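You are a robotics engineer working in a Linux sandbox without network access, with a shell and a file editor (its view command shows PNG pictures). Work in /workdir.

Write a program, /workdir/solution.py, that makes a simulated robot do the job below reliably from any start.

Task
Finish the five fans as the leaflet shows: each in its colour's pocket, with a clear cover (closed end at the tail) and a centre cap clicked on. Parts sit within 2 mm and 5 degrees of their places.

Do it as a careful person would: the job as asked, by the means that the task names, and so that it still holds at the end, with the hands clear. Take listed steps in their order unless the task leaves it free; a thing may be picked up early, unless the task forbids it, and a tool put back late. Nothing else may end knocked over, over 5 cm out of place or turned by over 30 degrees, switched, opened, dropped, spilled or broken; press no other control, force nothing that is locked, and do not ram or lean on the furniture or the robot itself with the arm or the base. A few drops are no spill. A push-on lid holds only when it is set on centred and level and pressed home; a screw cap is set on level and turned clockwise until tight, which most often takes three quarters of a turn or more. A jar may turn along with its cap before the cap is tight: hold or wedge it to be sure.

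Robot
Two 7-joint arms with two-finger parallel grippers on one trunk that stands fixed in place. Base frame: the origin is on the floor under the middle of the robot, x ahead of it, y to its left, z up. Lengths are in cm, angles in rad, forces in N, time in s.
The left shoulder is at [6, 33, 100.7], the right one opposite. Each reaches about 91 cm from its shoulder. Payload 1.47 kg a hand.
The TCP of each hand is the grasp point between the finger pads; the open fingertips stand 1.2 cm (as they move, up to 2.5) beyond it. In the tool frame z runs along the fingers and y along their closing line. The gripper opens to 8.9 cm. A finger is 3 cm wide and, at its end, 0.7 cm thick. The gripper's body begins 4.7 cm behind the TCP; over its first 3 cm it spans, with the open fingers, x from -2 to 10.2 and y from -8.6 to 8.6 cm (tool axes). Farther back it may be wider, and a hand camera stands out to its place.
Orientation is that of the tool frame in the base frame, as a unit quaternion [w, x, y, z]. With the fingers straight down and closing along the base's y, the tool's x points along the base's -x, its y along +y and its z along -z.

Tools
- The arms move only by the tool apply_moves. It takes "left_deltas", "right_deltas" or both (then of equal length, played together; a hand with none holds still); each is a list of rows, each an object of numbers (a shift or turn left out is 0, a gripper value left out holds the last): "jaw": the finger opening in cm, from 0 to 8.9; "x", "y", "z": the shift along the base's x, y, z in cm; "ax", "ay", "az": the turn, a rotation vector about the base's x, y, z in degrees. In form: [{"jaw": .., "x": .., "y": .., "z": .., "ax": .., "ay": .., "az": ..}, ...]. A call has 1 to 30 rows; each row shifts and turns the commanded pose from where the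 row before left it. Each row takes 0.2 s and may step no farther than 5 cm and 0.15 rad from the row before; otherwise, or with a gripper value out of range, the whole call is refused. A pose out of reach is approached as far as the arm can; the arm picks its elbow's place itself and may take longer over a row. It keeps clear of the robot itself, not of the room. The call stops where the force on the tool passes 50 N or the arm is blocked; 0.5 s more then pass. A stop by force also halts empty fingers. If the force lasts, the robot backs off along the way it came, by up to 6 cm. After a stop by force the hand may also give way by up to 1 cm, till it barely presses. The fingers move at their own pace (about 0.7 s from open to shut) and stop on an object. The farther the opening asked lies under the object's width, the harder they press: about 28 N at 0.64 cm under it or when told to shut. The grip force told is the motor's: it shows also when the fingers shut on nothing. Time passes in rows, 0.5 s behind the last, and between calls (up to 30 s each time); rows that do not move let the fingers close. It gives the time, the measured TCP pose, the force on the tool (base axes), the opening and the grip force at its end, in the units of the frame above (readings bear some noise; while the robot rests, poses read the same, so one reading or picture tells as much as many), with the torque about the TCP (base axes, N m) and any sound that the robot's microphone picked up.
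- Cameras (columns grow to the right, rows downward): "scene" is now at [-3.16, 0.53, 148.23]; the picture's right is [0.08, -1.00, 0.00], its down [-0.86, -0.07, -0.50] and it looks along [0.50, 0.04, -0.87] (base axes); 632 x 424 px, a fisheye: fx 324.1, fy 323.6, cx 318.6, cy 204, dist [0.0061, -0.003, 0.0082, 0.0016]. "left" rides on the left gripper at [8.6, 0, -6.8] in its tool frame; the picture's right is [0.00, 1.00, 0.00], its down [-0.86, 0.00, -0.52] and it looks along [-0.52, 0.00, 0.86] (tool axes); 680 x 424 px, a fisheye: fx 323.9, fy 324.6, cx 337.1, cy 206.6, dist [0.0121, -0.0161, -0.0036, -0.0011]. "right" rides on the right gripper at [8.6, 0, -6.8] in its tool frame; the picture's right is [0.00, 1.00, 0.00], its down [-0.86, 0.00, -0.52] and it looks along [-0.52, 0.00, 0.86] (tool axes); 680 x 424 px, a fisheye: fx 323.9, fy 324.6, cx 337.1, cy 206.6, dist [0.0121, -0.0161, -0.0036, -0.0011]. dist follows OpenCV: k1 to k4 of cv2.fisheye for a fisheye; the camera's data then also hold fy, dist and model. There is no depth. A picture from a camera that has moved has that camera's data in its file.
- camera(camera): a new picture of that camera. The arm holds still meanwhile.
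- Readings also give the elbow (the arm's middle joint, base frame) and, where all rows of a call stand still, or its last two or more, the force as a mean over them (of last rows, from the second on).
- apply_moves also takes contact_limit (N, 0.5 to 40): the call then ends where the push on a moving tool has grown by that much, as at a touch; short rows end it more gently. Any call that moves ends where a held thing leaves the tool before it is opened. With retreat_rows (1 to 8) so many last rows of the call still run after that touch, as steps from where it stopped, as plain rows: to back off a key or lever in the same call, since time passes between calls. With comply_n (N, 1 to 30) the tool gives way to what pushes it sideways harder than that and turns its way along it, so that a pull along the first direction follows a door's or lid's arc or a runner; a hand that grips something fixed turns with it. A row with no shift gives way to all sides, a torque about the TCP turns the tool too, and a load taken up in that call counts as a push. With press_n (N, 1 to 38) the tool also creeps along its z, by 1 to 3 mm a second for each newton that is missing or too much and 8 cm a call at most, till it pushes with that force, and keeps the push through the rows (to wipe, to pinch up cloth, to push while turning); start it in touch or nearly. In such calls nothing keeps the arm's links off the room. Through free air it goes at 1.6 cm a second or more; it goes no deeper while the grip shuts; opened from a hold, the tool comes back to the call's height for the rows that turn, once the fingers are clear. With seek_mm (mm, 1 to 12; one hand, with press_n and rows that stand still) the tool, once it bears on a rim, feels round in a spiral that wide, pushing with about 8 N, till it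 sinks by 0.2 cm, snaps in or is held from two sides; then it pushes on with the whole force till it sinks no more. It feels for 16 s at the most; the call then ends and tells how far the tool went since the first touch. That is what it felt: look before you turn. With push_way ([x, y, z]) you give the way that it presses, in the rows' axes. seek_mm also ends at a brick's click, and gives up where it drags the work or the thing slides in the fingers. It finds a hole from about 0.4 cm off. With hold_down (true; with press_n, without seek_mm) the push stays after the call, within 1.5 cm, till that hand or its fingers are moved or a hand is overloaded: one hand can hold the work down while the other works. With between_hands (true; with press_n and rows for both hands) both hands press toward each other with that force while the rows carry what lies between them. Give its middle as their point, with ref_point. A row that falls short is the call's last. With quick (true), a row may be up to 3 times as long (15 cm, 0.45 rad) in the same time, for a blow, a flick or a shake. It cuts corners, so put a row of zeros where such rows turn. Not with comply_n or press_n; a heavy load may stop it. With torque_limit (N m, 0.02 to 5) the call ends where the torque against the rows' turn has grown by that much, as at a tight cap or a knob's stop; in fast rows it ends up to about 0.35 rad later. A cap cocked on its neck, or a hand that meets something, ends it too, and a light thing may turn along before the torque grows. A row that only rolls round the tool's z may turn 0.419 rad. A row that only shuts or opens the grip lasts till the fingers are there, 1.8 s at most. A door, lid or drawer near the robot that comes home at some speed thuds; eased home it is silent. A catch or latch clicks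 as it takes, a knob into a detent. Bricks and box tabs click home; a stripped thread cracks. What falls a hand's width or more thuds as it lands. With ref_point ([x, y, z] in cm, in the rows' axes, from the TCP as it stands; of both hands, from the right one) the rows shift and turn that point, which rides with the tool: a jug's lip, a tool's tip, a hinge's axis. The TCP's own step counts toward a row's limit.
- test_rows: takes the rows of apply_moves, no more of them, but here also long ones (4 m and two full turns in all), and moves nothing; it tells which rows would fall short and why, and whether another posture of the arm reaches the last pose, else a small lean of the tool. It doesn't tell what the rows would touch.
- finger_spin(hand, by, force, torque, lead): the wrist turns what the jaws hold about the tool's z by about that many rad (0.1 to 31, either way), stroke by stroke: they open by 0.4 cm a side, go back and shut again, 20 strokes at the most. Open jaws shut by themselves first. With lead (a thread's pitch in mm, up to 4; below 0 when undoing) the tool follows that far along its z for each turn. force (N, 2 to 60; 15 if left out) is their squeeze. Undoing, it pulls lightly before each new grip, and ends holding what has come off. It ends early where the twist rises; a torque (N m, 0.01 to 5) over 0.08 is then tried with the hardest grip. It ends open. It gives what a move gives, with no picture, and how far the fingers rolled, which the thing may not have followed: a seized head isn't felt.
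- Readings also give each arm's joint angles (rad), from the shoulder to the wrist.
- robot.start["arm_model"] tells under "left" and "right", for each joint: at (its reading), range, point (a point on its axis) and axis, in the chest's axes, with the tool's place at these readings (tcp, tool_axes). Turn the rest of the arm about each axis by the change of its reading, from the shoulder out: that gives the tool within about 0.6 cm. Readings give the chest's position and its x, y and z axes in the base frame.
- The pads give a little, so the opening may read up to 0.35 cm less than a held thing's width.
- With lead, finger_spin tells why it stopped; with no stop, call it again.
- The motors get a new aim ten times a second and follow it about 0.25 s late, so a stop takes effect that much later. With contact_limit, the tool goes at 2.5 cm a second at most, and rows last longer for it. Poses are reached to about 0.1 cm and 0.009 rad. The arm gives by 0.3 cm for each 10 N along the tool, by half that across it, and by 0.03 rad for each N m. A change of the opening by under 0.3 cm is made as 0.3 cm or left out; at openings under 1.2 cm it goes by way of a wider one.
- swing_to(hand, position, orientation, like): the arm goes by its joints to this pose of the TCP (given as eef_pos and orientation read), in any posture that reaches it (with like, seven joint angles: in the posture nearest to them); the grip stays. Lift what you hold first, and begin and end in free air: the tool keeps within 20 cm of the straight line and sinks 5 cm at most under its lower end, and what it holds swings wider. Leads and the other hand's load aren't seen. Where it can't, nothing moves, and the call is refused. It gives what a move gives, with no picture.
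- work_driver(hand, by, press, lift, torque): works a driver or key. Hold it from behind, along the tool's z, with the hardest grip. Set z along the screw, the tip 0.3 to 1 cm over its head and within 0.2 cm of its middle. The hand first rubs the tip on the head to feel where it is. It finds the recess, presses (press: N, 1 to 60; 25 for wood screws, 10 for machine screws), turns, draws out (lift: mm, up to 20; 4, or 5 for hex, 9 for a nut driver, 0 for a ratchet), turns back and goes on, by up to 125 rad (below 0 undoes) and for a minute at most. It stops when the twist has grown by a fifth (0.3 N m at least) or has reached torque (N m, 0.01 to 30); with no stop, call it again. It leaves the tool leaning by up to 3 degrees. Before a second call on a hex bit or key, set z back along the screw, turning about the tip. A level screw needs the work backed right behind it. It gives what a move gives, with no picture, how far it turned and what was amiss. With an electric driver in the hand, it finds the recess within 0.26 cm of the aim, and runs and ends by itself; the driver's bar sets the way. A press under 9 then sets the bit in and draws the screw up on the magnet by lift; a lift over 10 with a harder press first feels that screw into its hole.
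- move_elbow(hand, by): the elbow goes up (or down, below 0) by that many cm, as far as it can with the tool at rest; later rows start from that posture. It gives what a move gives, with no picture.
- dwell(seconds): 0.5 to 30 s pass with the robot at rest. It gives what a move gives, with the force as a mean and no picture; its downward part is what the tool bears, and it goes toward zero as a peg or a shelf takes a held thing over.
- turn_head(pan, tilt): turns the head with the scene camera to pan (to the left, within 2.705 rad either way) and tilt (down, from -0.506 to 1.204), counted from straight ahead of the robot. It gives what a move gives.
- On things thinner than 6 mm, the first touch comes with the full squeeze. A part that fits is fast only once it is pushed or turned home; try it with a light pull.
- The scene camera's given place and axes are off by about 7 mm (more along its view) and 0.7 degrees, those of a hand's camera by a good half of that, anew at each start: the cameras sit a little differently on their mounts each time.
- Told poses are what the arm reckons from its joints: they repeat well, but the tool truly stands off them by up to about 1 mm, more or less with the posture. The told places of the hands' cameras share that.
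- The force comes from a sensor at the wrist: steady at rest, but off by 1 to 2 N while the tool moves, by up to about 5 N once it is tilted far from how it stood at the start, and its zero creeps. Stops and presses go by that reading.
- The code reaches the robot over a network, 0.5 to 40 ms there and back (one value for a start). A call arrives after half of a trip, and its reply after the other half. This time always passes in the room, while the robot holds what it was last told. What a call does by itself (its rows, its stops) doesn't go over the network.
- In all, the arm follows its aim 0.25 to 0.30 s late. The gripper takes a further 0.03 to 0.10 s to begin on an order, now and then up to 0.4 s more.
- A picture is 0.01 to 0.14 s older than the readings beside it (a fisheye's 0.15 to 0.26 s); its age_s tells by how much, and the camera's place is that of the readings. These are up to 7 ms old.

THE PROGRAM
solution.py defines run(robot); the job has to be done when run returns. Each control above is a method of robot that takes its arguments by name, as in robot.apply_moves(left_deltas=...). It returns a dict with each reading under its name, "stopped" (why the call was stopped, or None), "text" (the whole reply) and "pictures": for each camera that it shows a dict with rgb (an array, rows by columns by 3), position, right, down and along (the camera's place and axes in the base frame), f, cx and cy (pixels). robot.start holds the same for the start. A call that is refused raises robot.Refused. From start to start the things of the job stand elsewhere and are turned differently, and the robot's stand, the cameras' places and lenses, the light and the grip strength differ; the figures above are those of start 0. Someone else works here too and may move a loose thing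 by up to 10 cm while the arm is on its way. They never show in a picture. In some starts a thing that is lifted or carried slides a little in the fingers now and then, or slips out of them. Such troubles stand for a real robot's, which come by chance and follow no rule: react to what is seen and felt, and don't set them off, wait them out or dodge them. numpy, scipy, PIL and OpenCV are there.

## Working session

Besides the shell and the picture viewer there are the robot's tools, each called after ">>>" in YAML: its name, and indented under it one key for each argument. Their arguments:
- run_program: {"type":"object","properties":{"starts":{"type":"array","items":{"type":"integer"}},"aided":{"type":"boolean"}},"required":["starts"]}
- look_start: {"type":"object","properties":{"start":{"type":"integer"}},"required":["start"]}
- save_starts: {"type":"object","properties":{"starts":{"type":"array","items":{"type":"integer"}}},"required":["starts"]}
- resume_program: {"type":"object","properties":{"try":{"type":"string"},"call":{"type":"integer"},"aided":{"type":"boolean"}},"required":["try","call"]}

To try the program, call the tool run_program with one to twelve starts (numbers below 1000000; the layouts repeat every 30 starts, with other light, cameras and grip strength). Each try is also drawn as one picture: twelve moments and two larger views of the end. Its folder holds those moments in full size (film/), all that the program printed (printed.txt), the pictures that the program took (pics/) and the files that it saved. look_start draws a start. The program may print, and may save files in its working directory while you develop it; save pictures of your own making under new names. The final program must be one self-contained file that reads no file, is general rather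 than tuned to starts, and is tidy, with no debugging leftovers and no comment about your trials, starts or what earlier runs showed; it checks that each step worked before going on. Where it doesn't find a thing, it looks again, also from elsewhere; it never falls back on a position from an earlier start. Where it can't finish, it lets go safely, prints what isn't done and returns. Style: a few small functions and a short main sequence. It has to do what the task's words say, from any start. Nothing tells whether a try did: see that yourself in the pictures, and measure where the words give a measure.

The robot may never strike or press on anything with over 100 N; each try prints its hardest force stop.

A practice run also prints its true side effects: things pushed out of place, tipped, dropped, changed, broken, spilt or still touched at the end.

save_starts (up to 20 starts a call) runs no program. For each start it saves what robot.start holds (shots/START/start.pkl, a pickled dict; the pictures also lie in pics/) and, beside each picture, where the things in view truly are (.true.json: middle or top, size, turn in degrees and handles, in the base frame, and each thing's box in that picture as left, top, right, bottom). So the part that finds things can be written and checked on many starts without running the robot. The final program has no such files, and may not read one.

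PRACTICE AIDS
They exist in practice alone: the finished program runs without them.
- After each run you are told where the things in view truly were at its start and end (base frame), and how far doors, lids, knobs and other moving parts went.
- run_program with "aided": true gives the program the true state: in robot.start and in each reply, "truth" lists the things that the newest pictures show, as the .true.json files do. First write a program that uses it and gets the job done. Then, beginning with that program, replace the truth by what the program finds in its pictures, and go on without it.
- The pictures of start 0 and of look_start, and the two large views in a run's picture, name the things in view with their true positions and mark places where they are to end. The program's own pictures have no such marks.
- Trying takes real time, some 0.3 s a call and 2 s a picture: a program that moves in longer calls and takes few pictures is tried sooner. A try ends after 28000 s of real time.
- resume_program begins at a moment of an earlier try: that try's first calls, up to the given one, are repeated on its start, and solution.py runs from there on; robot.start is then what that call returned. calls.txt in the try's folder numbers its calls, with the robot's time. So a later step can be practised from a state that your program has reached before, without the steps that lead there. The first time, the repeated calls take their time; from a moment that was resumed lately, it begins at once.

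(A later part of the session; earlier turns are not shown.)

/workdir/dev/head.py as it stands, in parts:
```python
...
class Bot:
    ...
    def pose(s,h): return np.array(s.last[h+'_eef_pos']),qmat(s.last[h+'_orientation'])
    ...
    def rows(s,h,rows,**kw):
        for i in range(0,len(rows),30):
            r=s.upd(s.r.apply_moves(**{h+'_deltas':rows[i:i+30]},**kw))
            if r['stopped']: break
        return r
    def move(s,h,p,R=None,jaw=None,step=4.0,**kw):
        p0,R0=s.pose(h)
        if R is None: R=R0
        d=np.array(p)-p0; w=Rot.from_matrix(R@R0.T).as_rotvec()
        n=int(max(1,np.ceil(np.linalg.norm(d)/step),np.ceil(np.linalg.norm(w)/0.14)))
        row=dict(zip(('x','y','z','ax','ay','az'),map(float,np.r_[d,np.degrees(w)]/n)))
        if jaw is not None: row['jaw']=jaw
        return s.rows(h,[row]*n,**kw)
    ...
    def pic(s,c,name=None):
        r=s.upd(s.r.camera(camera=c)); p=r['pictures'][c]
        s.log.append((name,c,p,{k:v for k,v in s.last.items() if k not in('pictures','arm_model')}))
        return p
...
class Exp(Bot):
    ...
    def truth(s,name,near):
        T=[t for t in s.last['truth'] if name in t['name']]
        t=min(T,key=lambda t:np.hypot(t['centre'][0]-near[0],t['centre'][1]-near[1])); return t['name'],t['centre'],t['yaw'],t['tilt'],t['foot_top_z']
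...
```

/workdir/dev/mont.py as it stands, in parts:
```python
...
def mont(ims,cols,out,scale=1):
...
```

View /workdir/v/a.png

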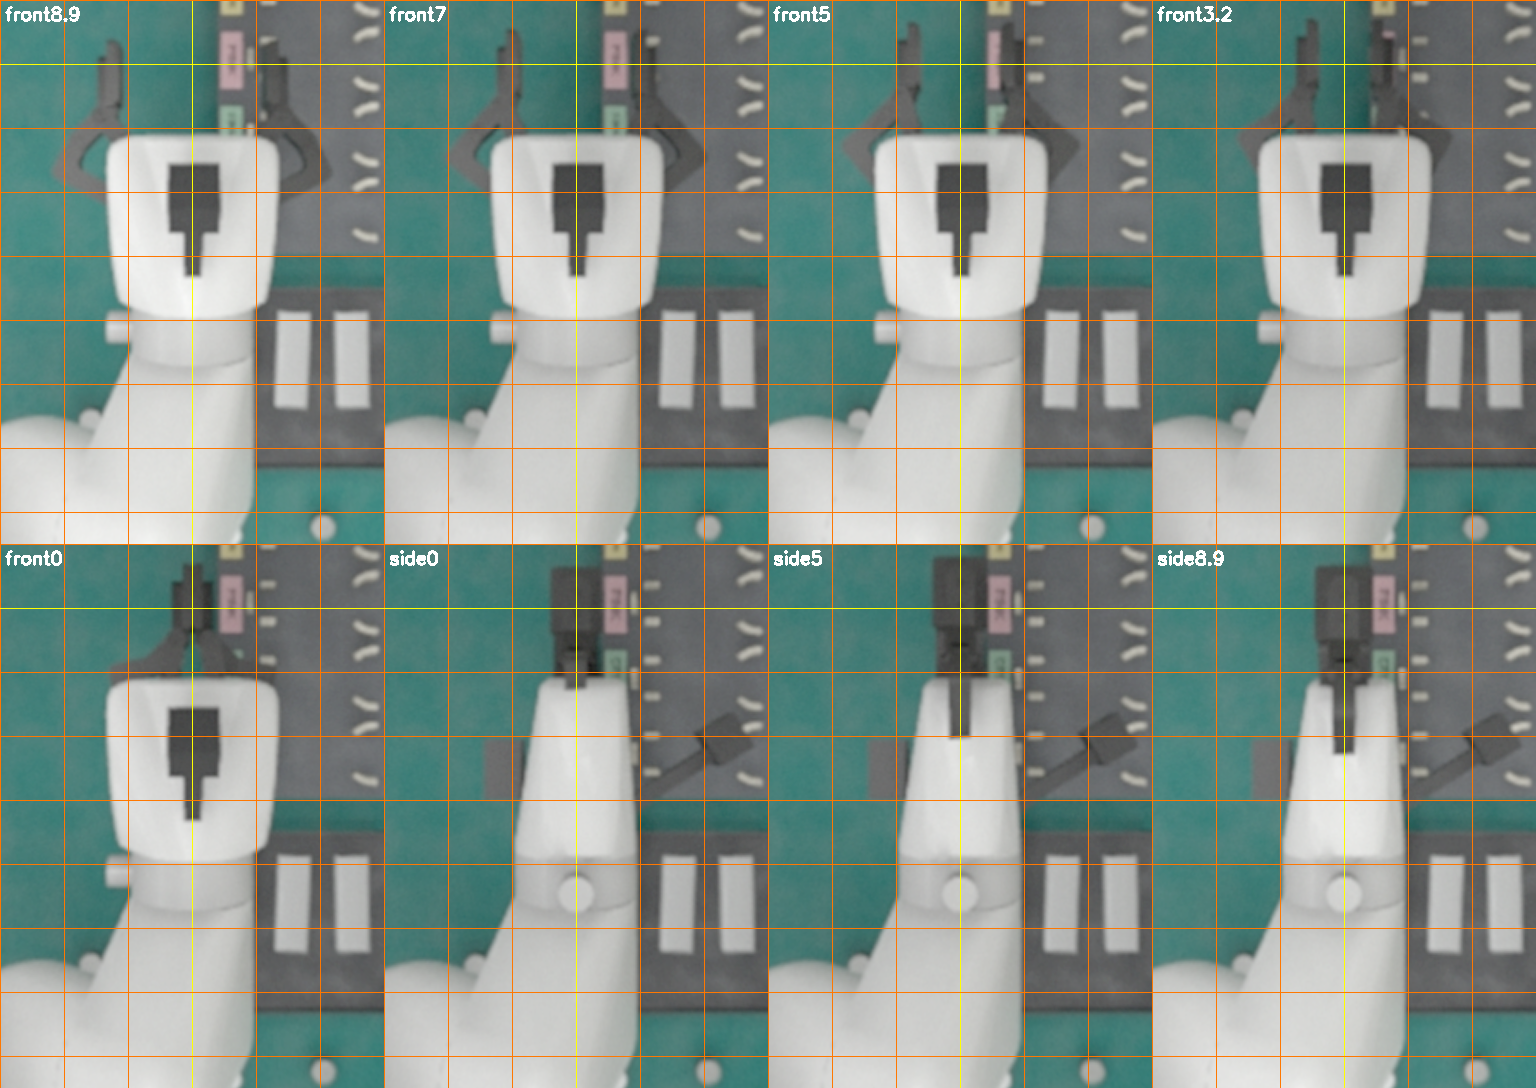

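```bash
cd /workdir && python3 - <<'E'
import pickle,sys,cv2,numpy as np
sys.path.insert(0,'dev'); from mont import mont
ims=[]
for r in('005','006','007','008','009'):
    log=pickle.load(open(f'runs/{r}_start0/log.pkl','rb')); print(r,[(i,l[0]) for i,l in enumerate(log)] if r!='005' else len(log))
def get(r,i):
    n,c,p,_=pickle.load(open(f'runs/{r}_start0/log.pkl','rb'))[i]; im=p['rgb'][:,130:550,::-1].copy(); cv2.putText(im,f'{r} {i} {n}',(5,20),0,.6,(0,255,255),1); return im
mont([get('005',i) for i in(27,28,31,32,34,35,38,40)]+[get('009',i) for i in(0,1,3,4)],4,'v/a.png')
E
```

```text
005 51
006 [(0, 'pre'), (1, 'pre'), (2, 'held'), (3, 'held'), (4, 'held'), (5, 'seated'), (6, 'after'), (7, 'pre'), (8, 'pre'), (9, 'held'), (10, 'held'), (11, 'held'), (12, 'held'), (13, 'seated'), (14, 'after')]
007 [(0, None), (1, 'after'), (2, None), (3, 'after'), (4, None), (5, 'after'), (6, None), (7, None), (8, 'held'), (9, 'held'), (10, 'held'), (11, 'held'), (12, 'seated'), (13, 'after'), (14, None), (15, None), (16, 'held'), (17, 'held'), (18, 'held'), (19, 'held'), (20, 'seated'), (21, 'after')]
008 [(0, None), (1, None), (2, None), (3, 'held'), (4, 'held'), (5, 'held'), (6, None), (7, None), (8, None), (9, None), (10, None), (11, None), (12, None), (13, None), (14, None), (15, None), (16, None), (17, None), (18, None), (19, 'held'), (20, 'seated'), (21, 'after')]
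009 [(0, 'held'), (1, 'seated'), (2, 'seated'), (3, 'seated'), (4, 'after')]
```

View /workdir/v/a.png

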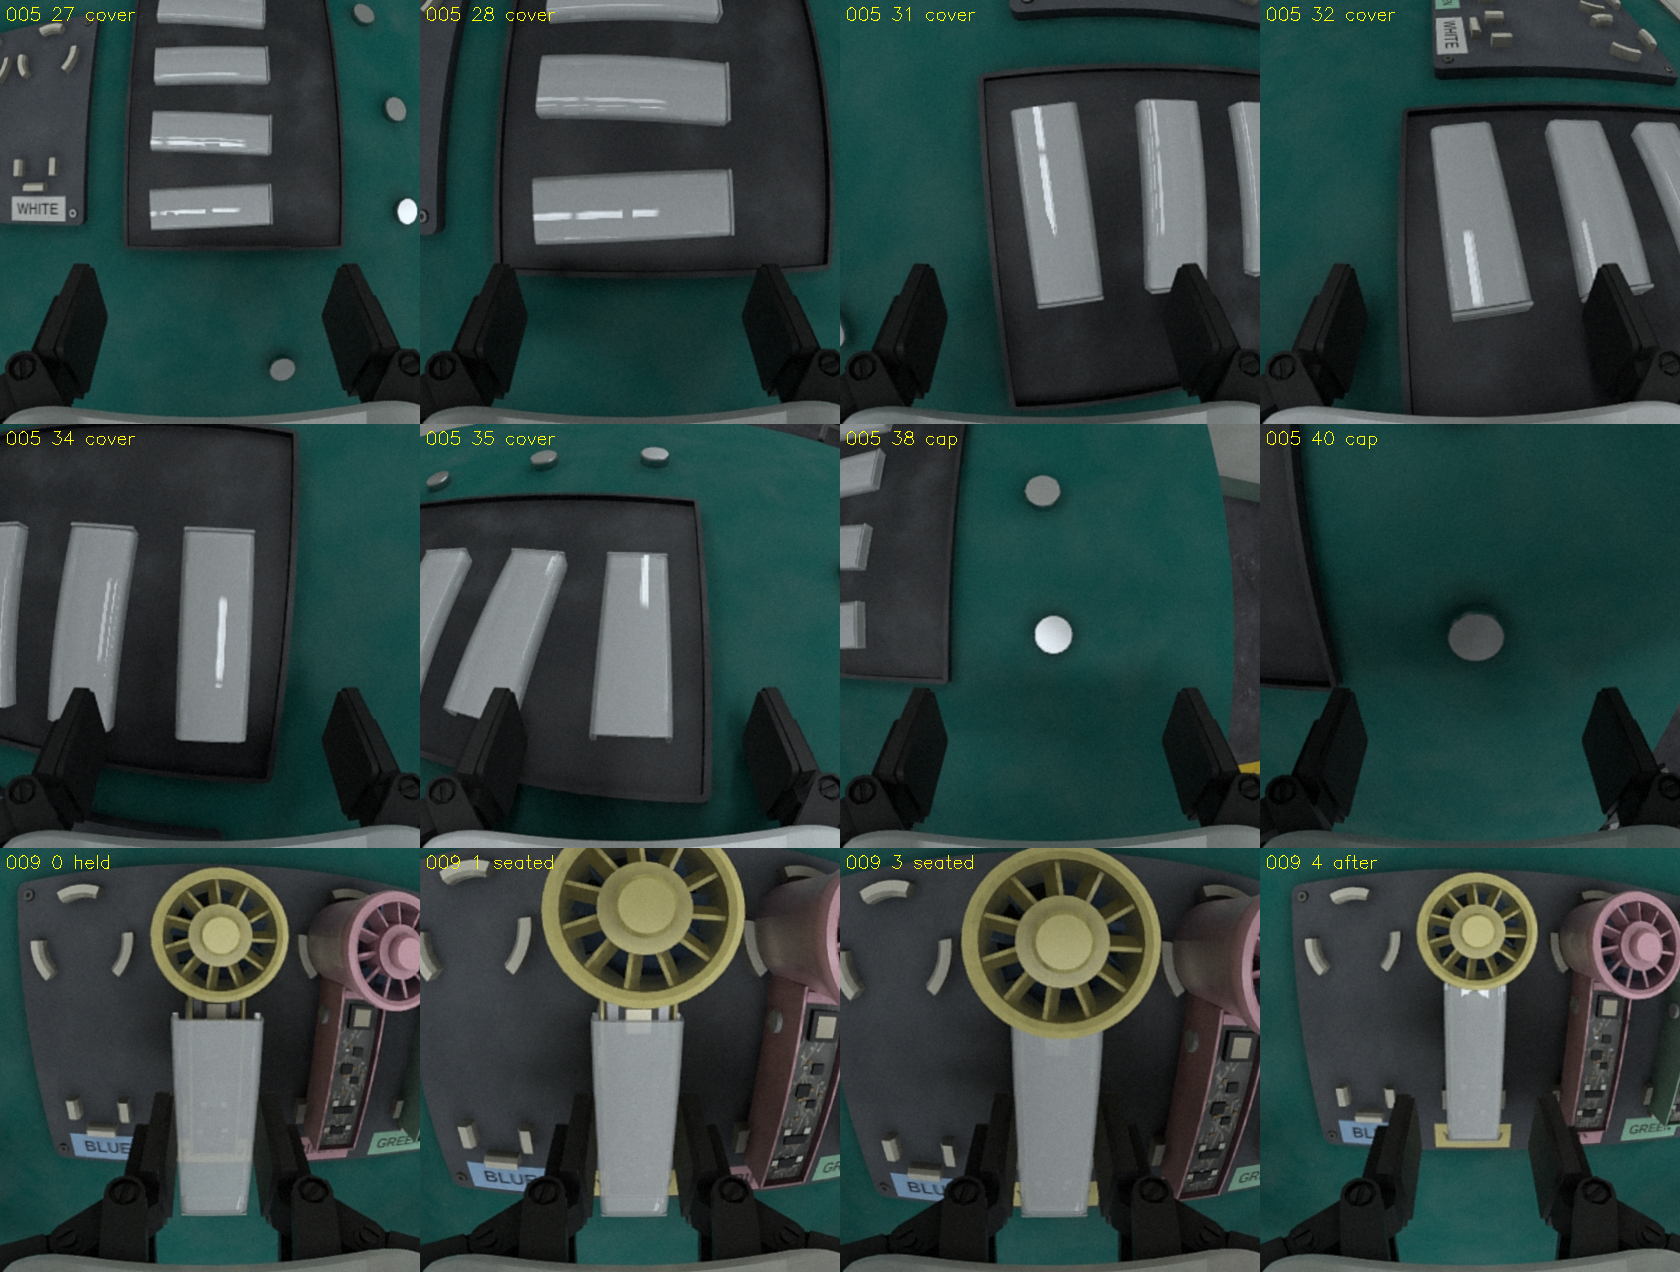

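```bash
cd /workdir && python3 - <<'E'
import pickle,sys,cv2,numpy as np
sys.path.insert(0,'dev'); from mont import mont
def get(r,i):
    n,c,p,_=pickle.load(open(f'runs/{r}_start0/log.pkl','rb'))[i]; im=p['rgb'][:,130:550,::-1].copy(); cv2.putText(im,f'{r} {i} {n}',(5,20),0,.6,(0,255,255),1); return im
mont([get('007',i) for i in(15,16,17,18,19,20,21,7)]+[get('006',i) for i in(8,9,10,12)],4,'v/a.png')
E
cut -c1-150 runs/009_start0/printed.txt | head -30
```

```text
('handle cover', [55.7, 14.5, 82.0], -90.0, 0, [81.4, 82.6]) [55.83 14.53 84.43]
0 [-0.29 -0.01] [-3.800e-01 -1.000e-02  8.116e+01] [0.3, 0.5, -0.1] [-0.13 -0.19  0.22]
0.03 [-0.37  0.03] [-3.700e-01  1.000e-02  8.125e+01] [0.2, 0.5, -0.1] [ 0.01  0.04 -0.11]
0.06 [-0.39 -0.01] [-3.900e-01 -3.000e-02  8.116e+01] [0.4, 0.6, -0.2] [-0.01  0.04  0.23]
0.09 [-0.25  0.1 ] [-0.32  0.12 81.6 ] [-0.2, 0.3, 0.8] [ 0.02 -0.07 -0.34]
0.12 [-0.42  0.2 ] [-0.41  0.19 81.59] [0.5, 0.6, 0.0] [-0.01 -0.07  0.23]
0.16 [-0.35  0.23] [-0.37  0.2  81.61] [0.2, 0.4, 0.7] [-0.01  0.16  0.23]
0.2 [-0.4   0.15] [-0.38  0.21 81.58] [-0.1, 0.3, 0.3] [-0.01 -0.31  0.23]
-0.03 [-0.34 -0.02] [-3.700e-01 -3.000e-02  8.119e+01] [0.3, 0.4, -0.2] [-0.01  0.16  0.23]
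-0.06 [-0.38 -0.08] [-3.700e-01 -6.000e-02  8.131e+01] [0.2, 0.4, -0.1] [ 0.02 -0.31 -0.34]
-0.09 [-0.33 -0.13] [-0.33 -0.1  81.58] [0.1, 0.2, 0.4] [ 0.01 -0.07 -0.11]
-0.12 [-0.33 -0.11] [-0.3  -0.13 81.56] [0.3, 0.2, 0.6] [ 0.01 -0.07 -0.11]
-0.16 [-0.36 -0.14] [-0.31 -0.11 81.56] [0.1, 0.3, 0.6] [ 0.01 -0.07 -0.11]
-0.2 [-0.29 -0.26] [-0.34 -0.22 81.56] [-0.2, 0.3, 0.3] [ 0.01 -0.07 -0.11]
seek [55.13, 14.61, 80.39] F [0.3, 0.4, 0.3] T [-0.12, 0.06, -0.03] w 3.25 27.8 ['the right tool went since the first touch: [-0.67, -0.06, -0.91]', '
('handle cover', [55.0, 14.6, 78.1], -90.0, 0, [77.5, 78.7]) ('unfinished fan', [58.6, 14.6, 78.4], -90.0, 0, [75.0, 81.8])
x [55.28, 14.62, 80.39] F [0.4, 0.4, -0.2] T [-0.12, 0.08, 0.0] w 3.25 27.3 []
x [55.39, 14.62, 80.41] F [0.2, 0.2, 0.4] T [-0.09, 0.06, 0.0] w 3.25 28.2 []
x [55.49, 14.62, 80.41] F [0.2, 0.2, 0.3] T [-0.09, 0.06, 0.02] w 3.25 27.7 []
x [55.6, 14.63, 80.4] F [0.4, 0.4, 0.3] T [-0.09, 0.09, 0.01] w 3.25 27.8 []
x [55.7, 14.61, 80.4] F [-0.2, 0.1, 1.3] T [-0.08, 0.16, 0.02] w 3.25 27.1 []
x [55.82, 14.63, 80.39] F [0.4, 0.3, -0.1] T [-0.1, 0.05, 0.01] w 3.25 27.4 []
('handle cover', [55.7, 14.6, 78.1], -90.0, 0, [77.5, 78.7]) ('unfinished fan', [58.7, 14.6, 78.4], -90.0, 0, [75.0, 81.8])
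press [56.01, 14.58, 80.42] F [-9.8, -11.6, 25.3] T [-0.46, 0.3, 0.04] w 3.25 27.1 ['heard: snap']
('handle cover', [55.9, 14.5, 78.1], -90.0, 0, [77.5, 78.7]) ('unfinished fan', [58.7, 14.6, 78.4], -90.0, 0, [75.0, 81.8])
open [56.01, 14.57, 80.41] F [0.3, 0.6, -0.2] T [-0.11, 0.04, -0.01] w 4.56 0.1 []
('handle cover', [55.9, 14.5, 78.1], -90.0, 0, [77.5, 78.7]) ('unfinished fan', [58.7, 14.6, 78.4], -90.0, 0, [75.0, 81.8])
```

View /workdir/v/a.png

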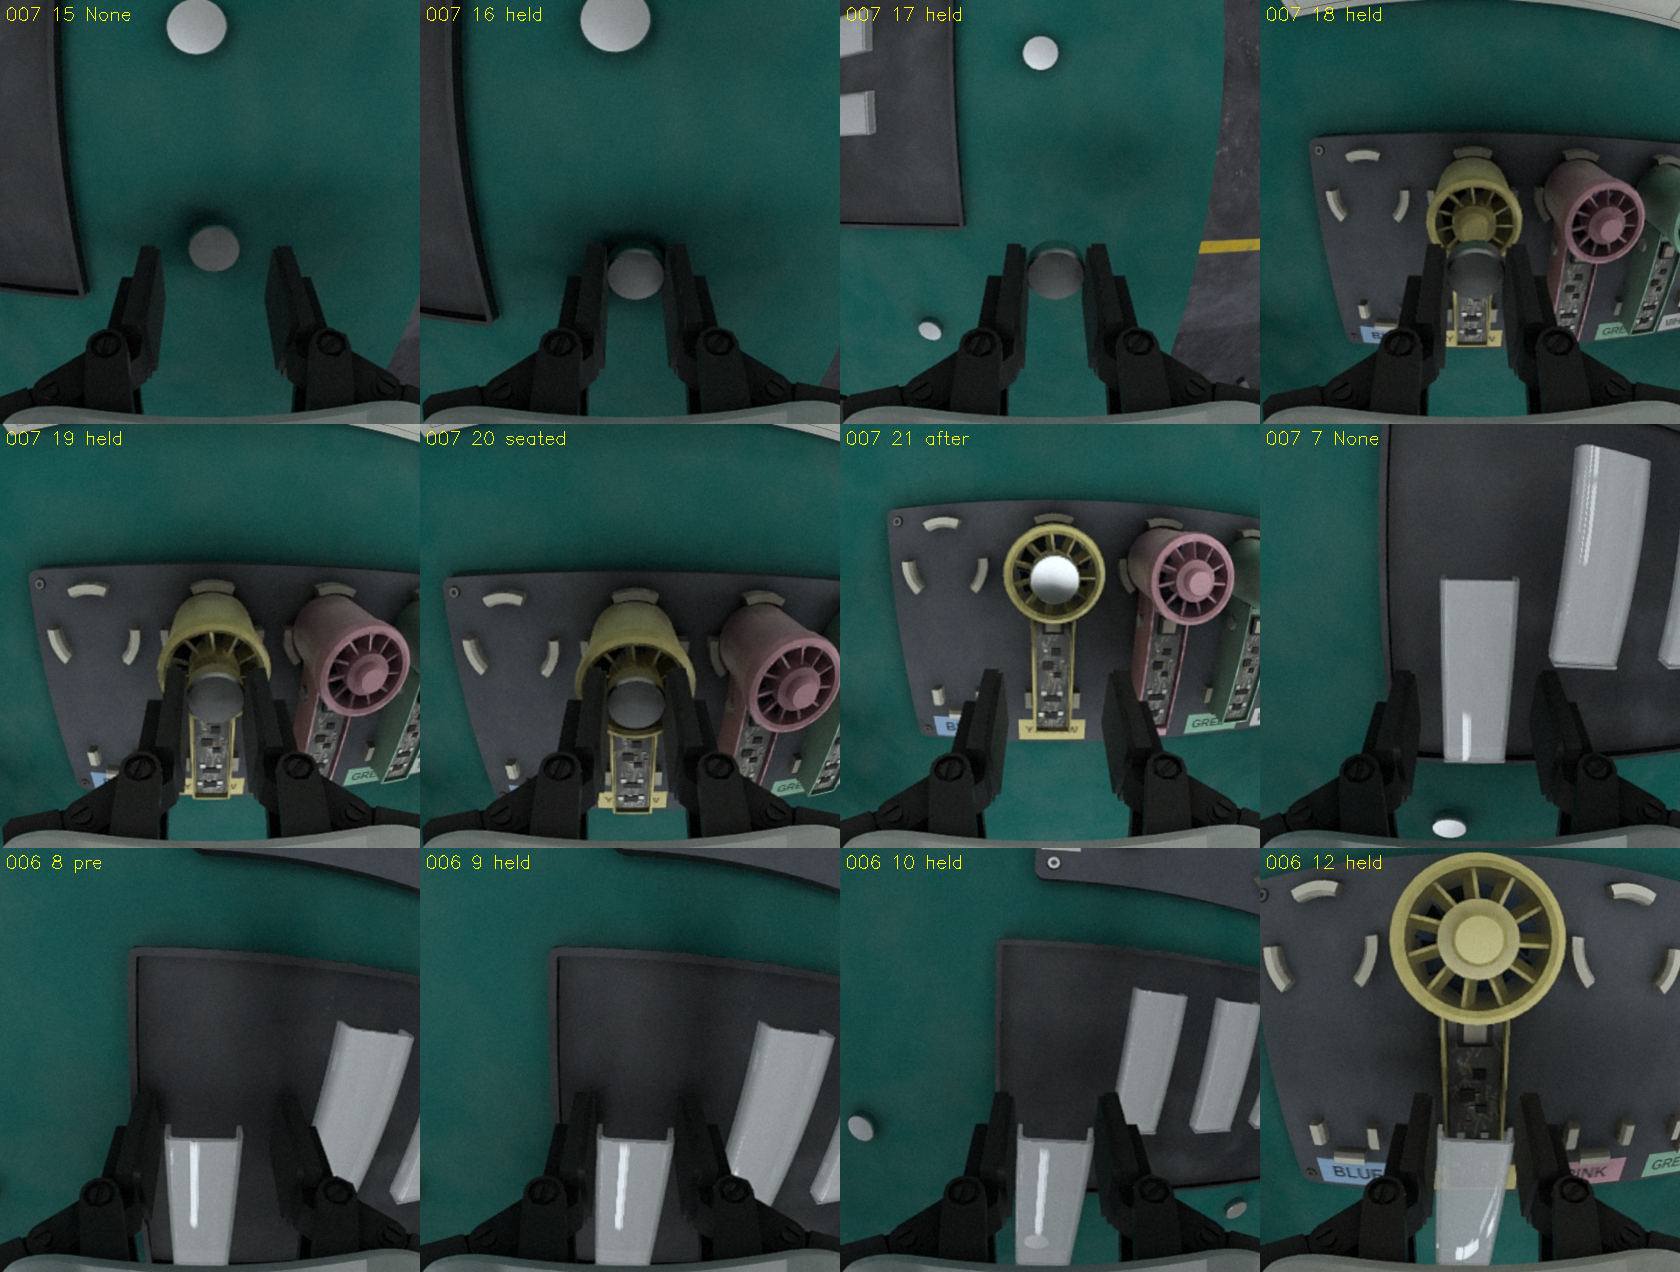

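```bash
cd /workdir && grep -n "def run" -A48 runs/007_start0/solution.py | tail -22 | cut -c1-240; tail -32 runs/007_start0/calls.txt | tr '\n' ';'; tail -12 runs/007_start0/printed.txt | cut -c1-200
```

```text
104-    b.exact(Rr,[55.9,14.5,zt+7],lean(0,T)); b.pic(Rr,'held'); t=b.truth('cover',[56,14]); print(t)
105-    q=np.array([55.9,14.5])+([55.9,14.5]-np.array(t[1][:2])); R=lean(-90-t[2],T)
106-    b.exact(Rr,[*q,zt+4.3],R); b.pic(Rr,'held'); print(b.truth('cover',[56,14]))
107-    for i in range(30):
108-        r=b.rows(Rr,[{'z':-0.1}]); b.say(Rr,'down')
109-        if r[Rr+'_force'][2]>30: break
110-    b.pic(Rr,'seated'); print(b.truth('cover',[56,14]))
111-    b.rows(Rr,[{'jaw':4.6}]); b.say(Rr,'open'); b.move(Rr,[55.9,14.5,88]); b.pic(Rr,'after'); print(b.truth('cover',[56,14]),b.truth('fan',[58,14]))
112-    zt=74+0.25+tipdrop(2.4,T)
113-    b.move(Rr,[50,-20,90]); b.pic(Rr,None)
114-    p=approach(Rr,'cap',[49,-41],lambda t:(np.array(t[1][:2])-[.35,0],lean(0,T)),4.2,zt)
115-    b.rows(Rr,[{'jaw':2.0}]); b.say(Rr,'grip'); b.pic(Rr,'held')
116-    b.move(Rr,[*p,zt+11]); b.pic(Rr,'held'); print(b.truth('cap',p))
117-    b.exact(Rr,[62.95,14.5,zt+11]); b.pic(Rr,'held'); t=b.truth('cap',[63,14]); print(t)
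118-    q=np.array([62.95,14.5])+([63.3,14.5]-np.array(t[1][:2]))
119-    b.exact(Rr,[*q,zt+8.1]); b.pic(Rr,'held'); print(b.truth('cap',[63,14]))
120-    for i in range(30):
121-        r=b.rows(Rr,[{'z':-0.1}]); b.say(Rr,'down')
122-        if r[Rr+'_force'][2]>30: break
123-    b.pic(Rr,'seated'); print(b.truth('cap',[63,14]))
124-    b.rows(Rr,[{'jaw':4.0}]); b.say(Rr,'open'); b.move(Rr,[59,14.5,90]); b.pic(Rr,'after'); print(b.truth('cap',[63,14]),b.truth('fan',[58,14]))
125-    b.save()
139 143.7 s apply_moves;140 144.5 s apply_moves;141 145.2 s apply_moves;142 146.0 s apply_moves;143 146.7 s apply_moves;144 147.5 s apply_moves;145 148.3 s apply_moves;146 149.0 s apply_moves;147 149.8 s apply_moves;148 150.5 s apply_moves;149 151.3 s apply_moves;150 152.1 s apply_moves;151 152.8 s apply_moves;152 153.6 s apply_moves;153 154.3 s apply_moves;154 155.1 s apply_moves;155 155.9 s apply_moves;156 156.6 s apply_moves;157 157.4 s apply_moves;158 158.1 s apply_moves;159 158.9 s apply_moves;160 159.7 s apply_moves;161 160.4 s apply_moves;162 161.2 s apply_moves;163 161.9 s apply_moves;164 162.7 s apply_moves;165 163.5 s apply_moves;166 164.2 s apply_moves;167 164.3 s camera;168 166.1 s apply_moves;169 167.0 s apply_moves;170 167.1 s camera;down [63.02, 14.5, 84.19] F [-5.2, -3.8, 15.7] T [-0.25, 0.14, -0.03] w 2.4 18.2 ['heard: snap']
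down [63.02, 14.5, 84.19] F [-5.9, -4.4, 16.9] T [-0.26, 0.17, -0.02] w 2.4 18.2 []
down [63.02, 14.51, 84.18] F [-4.8, -4.3, 16.1] T [-0.21, 0.13, 0.01] w 2.4 18.9 []
down [63.07, 14.52, 83.94] F [-2.0, -1.9, 15.4] T [-0.25, 0.14, 0.03] w 2.4 16.1 []
down [63.07, 14.52, 83.94] F [-2.9, -2.6, 16.2] T [-0.26, 0.13, 0.02] w 2.4 16.2 []
down [63.07, 14.52, 83.94] F [-3.5, -2.9, 17.4] T [-0.29, 0.15, 0.02] w 2.4 15.8 []
down [63.07, 14.52, 83.94] F [-3.8, -3.4, 18.6] T [-0.31, 0.2, 0.02] w 2.4 16.0 []
down [63.07, 14.52, 83.94] F [-4.3, -3.9, 19.8] T [-0.34, 0.23, 0.02] w 2.4 16.1 []
down [63.07, 14.52, 83.93] F [-4.9, -4.3, 20.8] T [-0.35, 0.24, 0.03] w 2.4 16.1 []
('centre cap', [63.4, 14.6, 81.7], -68.0, 0, [81.2, 82.1])
open [63.02, 14.48, 83.91] F [0.5, 0.5, 0.1] T [-0.09, 0.07, 0.0] w 4.0 0.1 []
('centre cap', [63.3, 14.5, 81.7], -68.0, 0, [81.2, 82.1]) ('unfinished fan', [58.6, 14.5, 78.4], -90.0, 0, [75.0, 81.8])
```

```bash
cd /workdir && grep -n camera runs/007_start0/calls.txt | tail -7 | tr '\n' ';'; cat dev/head.py > solution.py; cat >> solution.py <<'E'
def run(robot):
    b=Exp(robot); H='right'
    b.pic(H,'x'); p0,R=b.pose(H); print(p0,b.truth('cap',[63,14]))
    for d in [(0,0),(0,.06),(0,.12),(0,.18),(0,.25),(0,.35),(0,-.06),(0,-.12),(0,-.18),(0,-.25),(0,-.35),(.06,0),(.12,0),(.18,0),(.25,0),(.35,0),(-.06,0),(-.12,0),(-.18,0),(-.25,0),(-.35,0)]:
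        q=p0[:2]+d
        b.move(H,[*q,85.5],R)
        for z in(85.25,85.05): b.move(H,[*q,z],R)
        a=b.pose(H)[0]
        r=b.rows(H,[{'z':-0.08}]*12,contact_limit=2); e=b.pose(H)[0]
        print(d,(a[:2]-p0[:2]).round(2),(e[:2]-p0[:2]).round(2),e[2],r[H+'_force'],'snap' in r['text'],r[H+'_width'])
        if 'snap' in r['text']: break
        b.move(H,[*e[:2],85.5])
E
```

```text
121:121 126.9 s camera;126:126 130.4 s camera;128:128 132.4 s camera;132:132 137.5 s camera;136:136 141.4 s camera;167:167 164.3 s camera;170:170 167.1 s camera;
```

>>> resume_program:
  try: "007_start0"
  call: 136
  aided: true

```text
start 0: the program ran to its end; ended at 262 s after 106 calls; force stops 0; side effects: cv cap is still touched; picture: runs/012_start0/film.png
truly, at the start (base frame, cm): unfinished fan middle [72.3, 42.5, 77.4], turned 78.0 degrees; unfinished fan middle [51.7, 32.7, 77.4], turned -90.0 degrees; unfinished fan middle [74.1, 33.6, 77.4], turned -90.0 degrees; unfinished fan middle [52.1, 43.6, 77.4], turned -81.0 degrees; unfinished fan middle [65.2, 54.7, 77.4], turned -79.0 degrees; handle cover middle [49.3, -23.1, 75.0], turned 3.0 degrees; centre cap middle [34.9, -29.6, 74.4], turned 51.0 degrees; handle cover middle [55.3, -23.1, 75.0], turned -2.0 degrees; centre cap middle [49.0, -41.1, 74.4], turned -68.0 degrees; handle cover middle [61.3, -23.1, 75.0], turned 1.0 degrees; centre cap middle [58.5, -40.3, 74.4], turned -146.0 degrees; handle cover middle [67.3, -23.1, 75.0], turned -4.0 degrees; centre cap middle [68.6, -38.3, 74.4], turned 66.0 degrees; handle cover middle [74.0, -24.2, 75.0], turned 169.0 degrees; centre cap middle [89.1, -30.0, 74.4], turned -25.0 degrees
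truly, at the end (base frame, cm): unfinished fan middle [72.3, 42.5, 77.4], turned 78.0 degrees; unfinished fan middle [58.7, 14.5, 78.4], turned -91.0 degrees; unfinished fan middle [58.6, 7.0, 78.4], turned -90.0 degrees; unfinished fan middle [58.6, -0.5, 78.4], turned -90.0 degrees; unfinished fan middle [65.2, 54.7, 77.4], turned -79.0 degrees; handle cover middle [56.5, 20.5, 75.7], turned -93.0 degrees; centre cap middle [34.9, -29.6, 74.4], turned 51.0 degrees; handle cover middle [55.3, -23.1, 75.0], turned -2.0 degrees; centre cap middle [62.8, 14.4, 82.9], turned -69.0 degrees; handle cover middle [61.3, -23.1, 75.0], turned 1.0 degrees; centre cap middle [58.5, -40.3, 74.4], turned -146.0 degrees; handle cover middle [67.3, -23.1, 75.0], turned -4.0 degrees; handle cover middle [74.0, -24.2, 75.0], turned 169.0 degrees; fan finishing leaflet middle [86.2, 6.6, 87.3], turned -90.0 degrees; flat parts tray middle [61.3, -25.2, 74.4], turned -90.0 degrees; guard badge middle [56.3, 71.0, 74.5], turned -90.0 degrees
[62.9  14.39 85.08] ('centre cap', [63.2, 14.4, 82.5], -68.0, 1, [82.1, 83.0])
(0, 0) [0.02 0.02] [0.01 0.02] 84.35 [0.6, 0.6, 0.8] False 2.4
(0, 0.06) [0.01 0.03] [0.02 0.04] 84.36 [0.5, 0.4, 0.7] False 2.4
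(0, 0.12) [-0.08  0.13] [0.07 0.14] 84.33 [0.6, 0.6, 0.9] False 2.4
(0, 0.18) [0.01 0.21] [0.02 0.17] 84.33 [1.2, 0.0, 0.9] False 2.4
(0, 0.25) [0.01 0.21] [0.06 0.2 ] 84.34 [0.6, 0.0, 0.4] False 2.4
(0, 0.35) [0.01 0.39] [-0.03  0.42] 84.81 [0.6, 0.6, 0.6] False 2.4
(0, -0.06) [ 0.04 -0.07] [0.03 0.01] 84.35 [0.5, 1.0, 0.4] False 2.4
(0, -0.12) [-0.01 -0.09] [ 0.02 -0.08] 84.38 [1.0, 1.2, 0.6] False 2.4
(0, -0.18) [ 0.1  -0.21] [ 0.04 -0.13] 84.6 [0.5, 1.5, 0.6] False 2.4
(0, -0.25) [-0.04 -0.27] [ 0.02 -0.09] 84.61 [0.9, 1.3, 0.8] False 2.4
(0, -0.35) [-0.04 -0.34] [ 0.   -0.33] 84.8 [0.4, 0.6, 0.7] False 2.4
(0.06, 0) [ 0.06 -0.02] [ 0.08 -0.01] 84.32 [0.8, 0.6, 1.2] False 2.4
(0.12, 0) [0.02 0.08] [ 0.09 -0.01] 84.35 [0.5, 0.7, 0.8] False 2.4
(0.18, 0) [0.14 0.06] [0.15 0.04] 84.34 [0.7, 0.5, 0.6] False 2.4
(0.25, 0) [ 0.26 -0.1 ] [ 0.22 -0.02] 84.44 [0.3, 0.9, -0.1] False 2.4
(0.35, 0) [0.29 0.  ] [0.28 0.08] 84.57 [0.2, 0.6, 0.2] False 2.4
(-0.06, 0) [-0.08 -0.08] [-0.08 -0.05] 84.79 [0.4, 0.4, 0.6] False 2.4
(-0.12, 0) [-0.13  0.13] [-0.16  0.1 ] 84.78 [0.6, 0.6, 0.2] False 2.4
(-0.18, 0) [-0.24  0.08] [-0.17  0.  ] 84.78 [0.5, 0.8, 0.6] False 2.4
(-0.25, 0) [-0.18  0.04] [-0.18  0.02] 84.77 [0.4, 0.5, 0.6] False 2.4
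(-0.35, 0) [-0.33 -0.04] [-0.32  0.02] 84.77 [0.4, 0.5, 0.8] False 2.4
```

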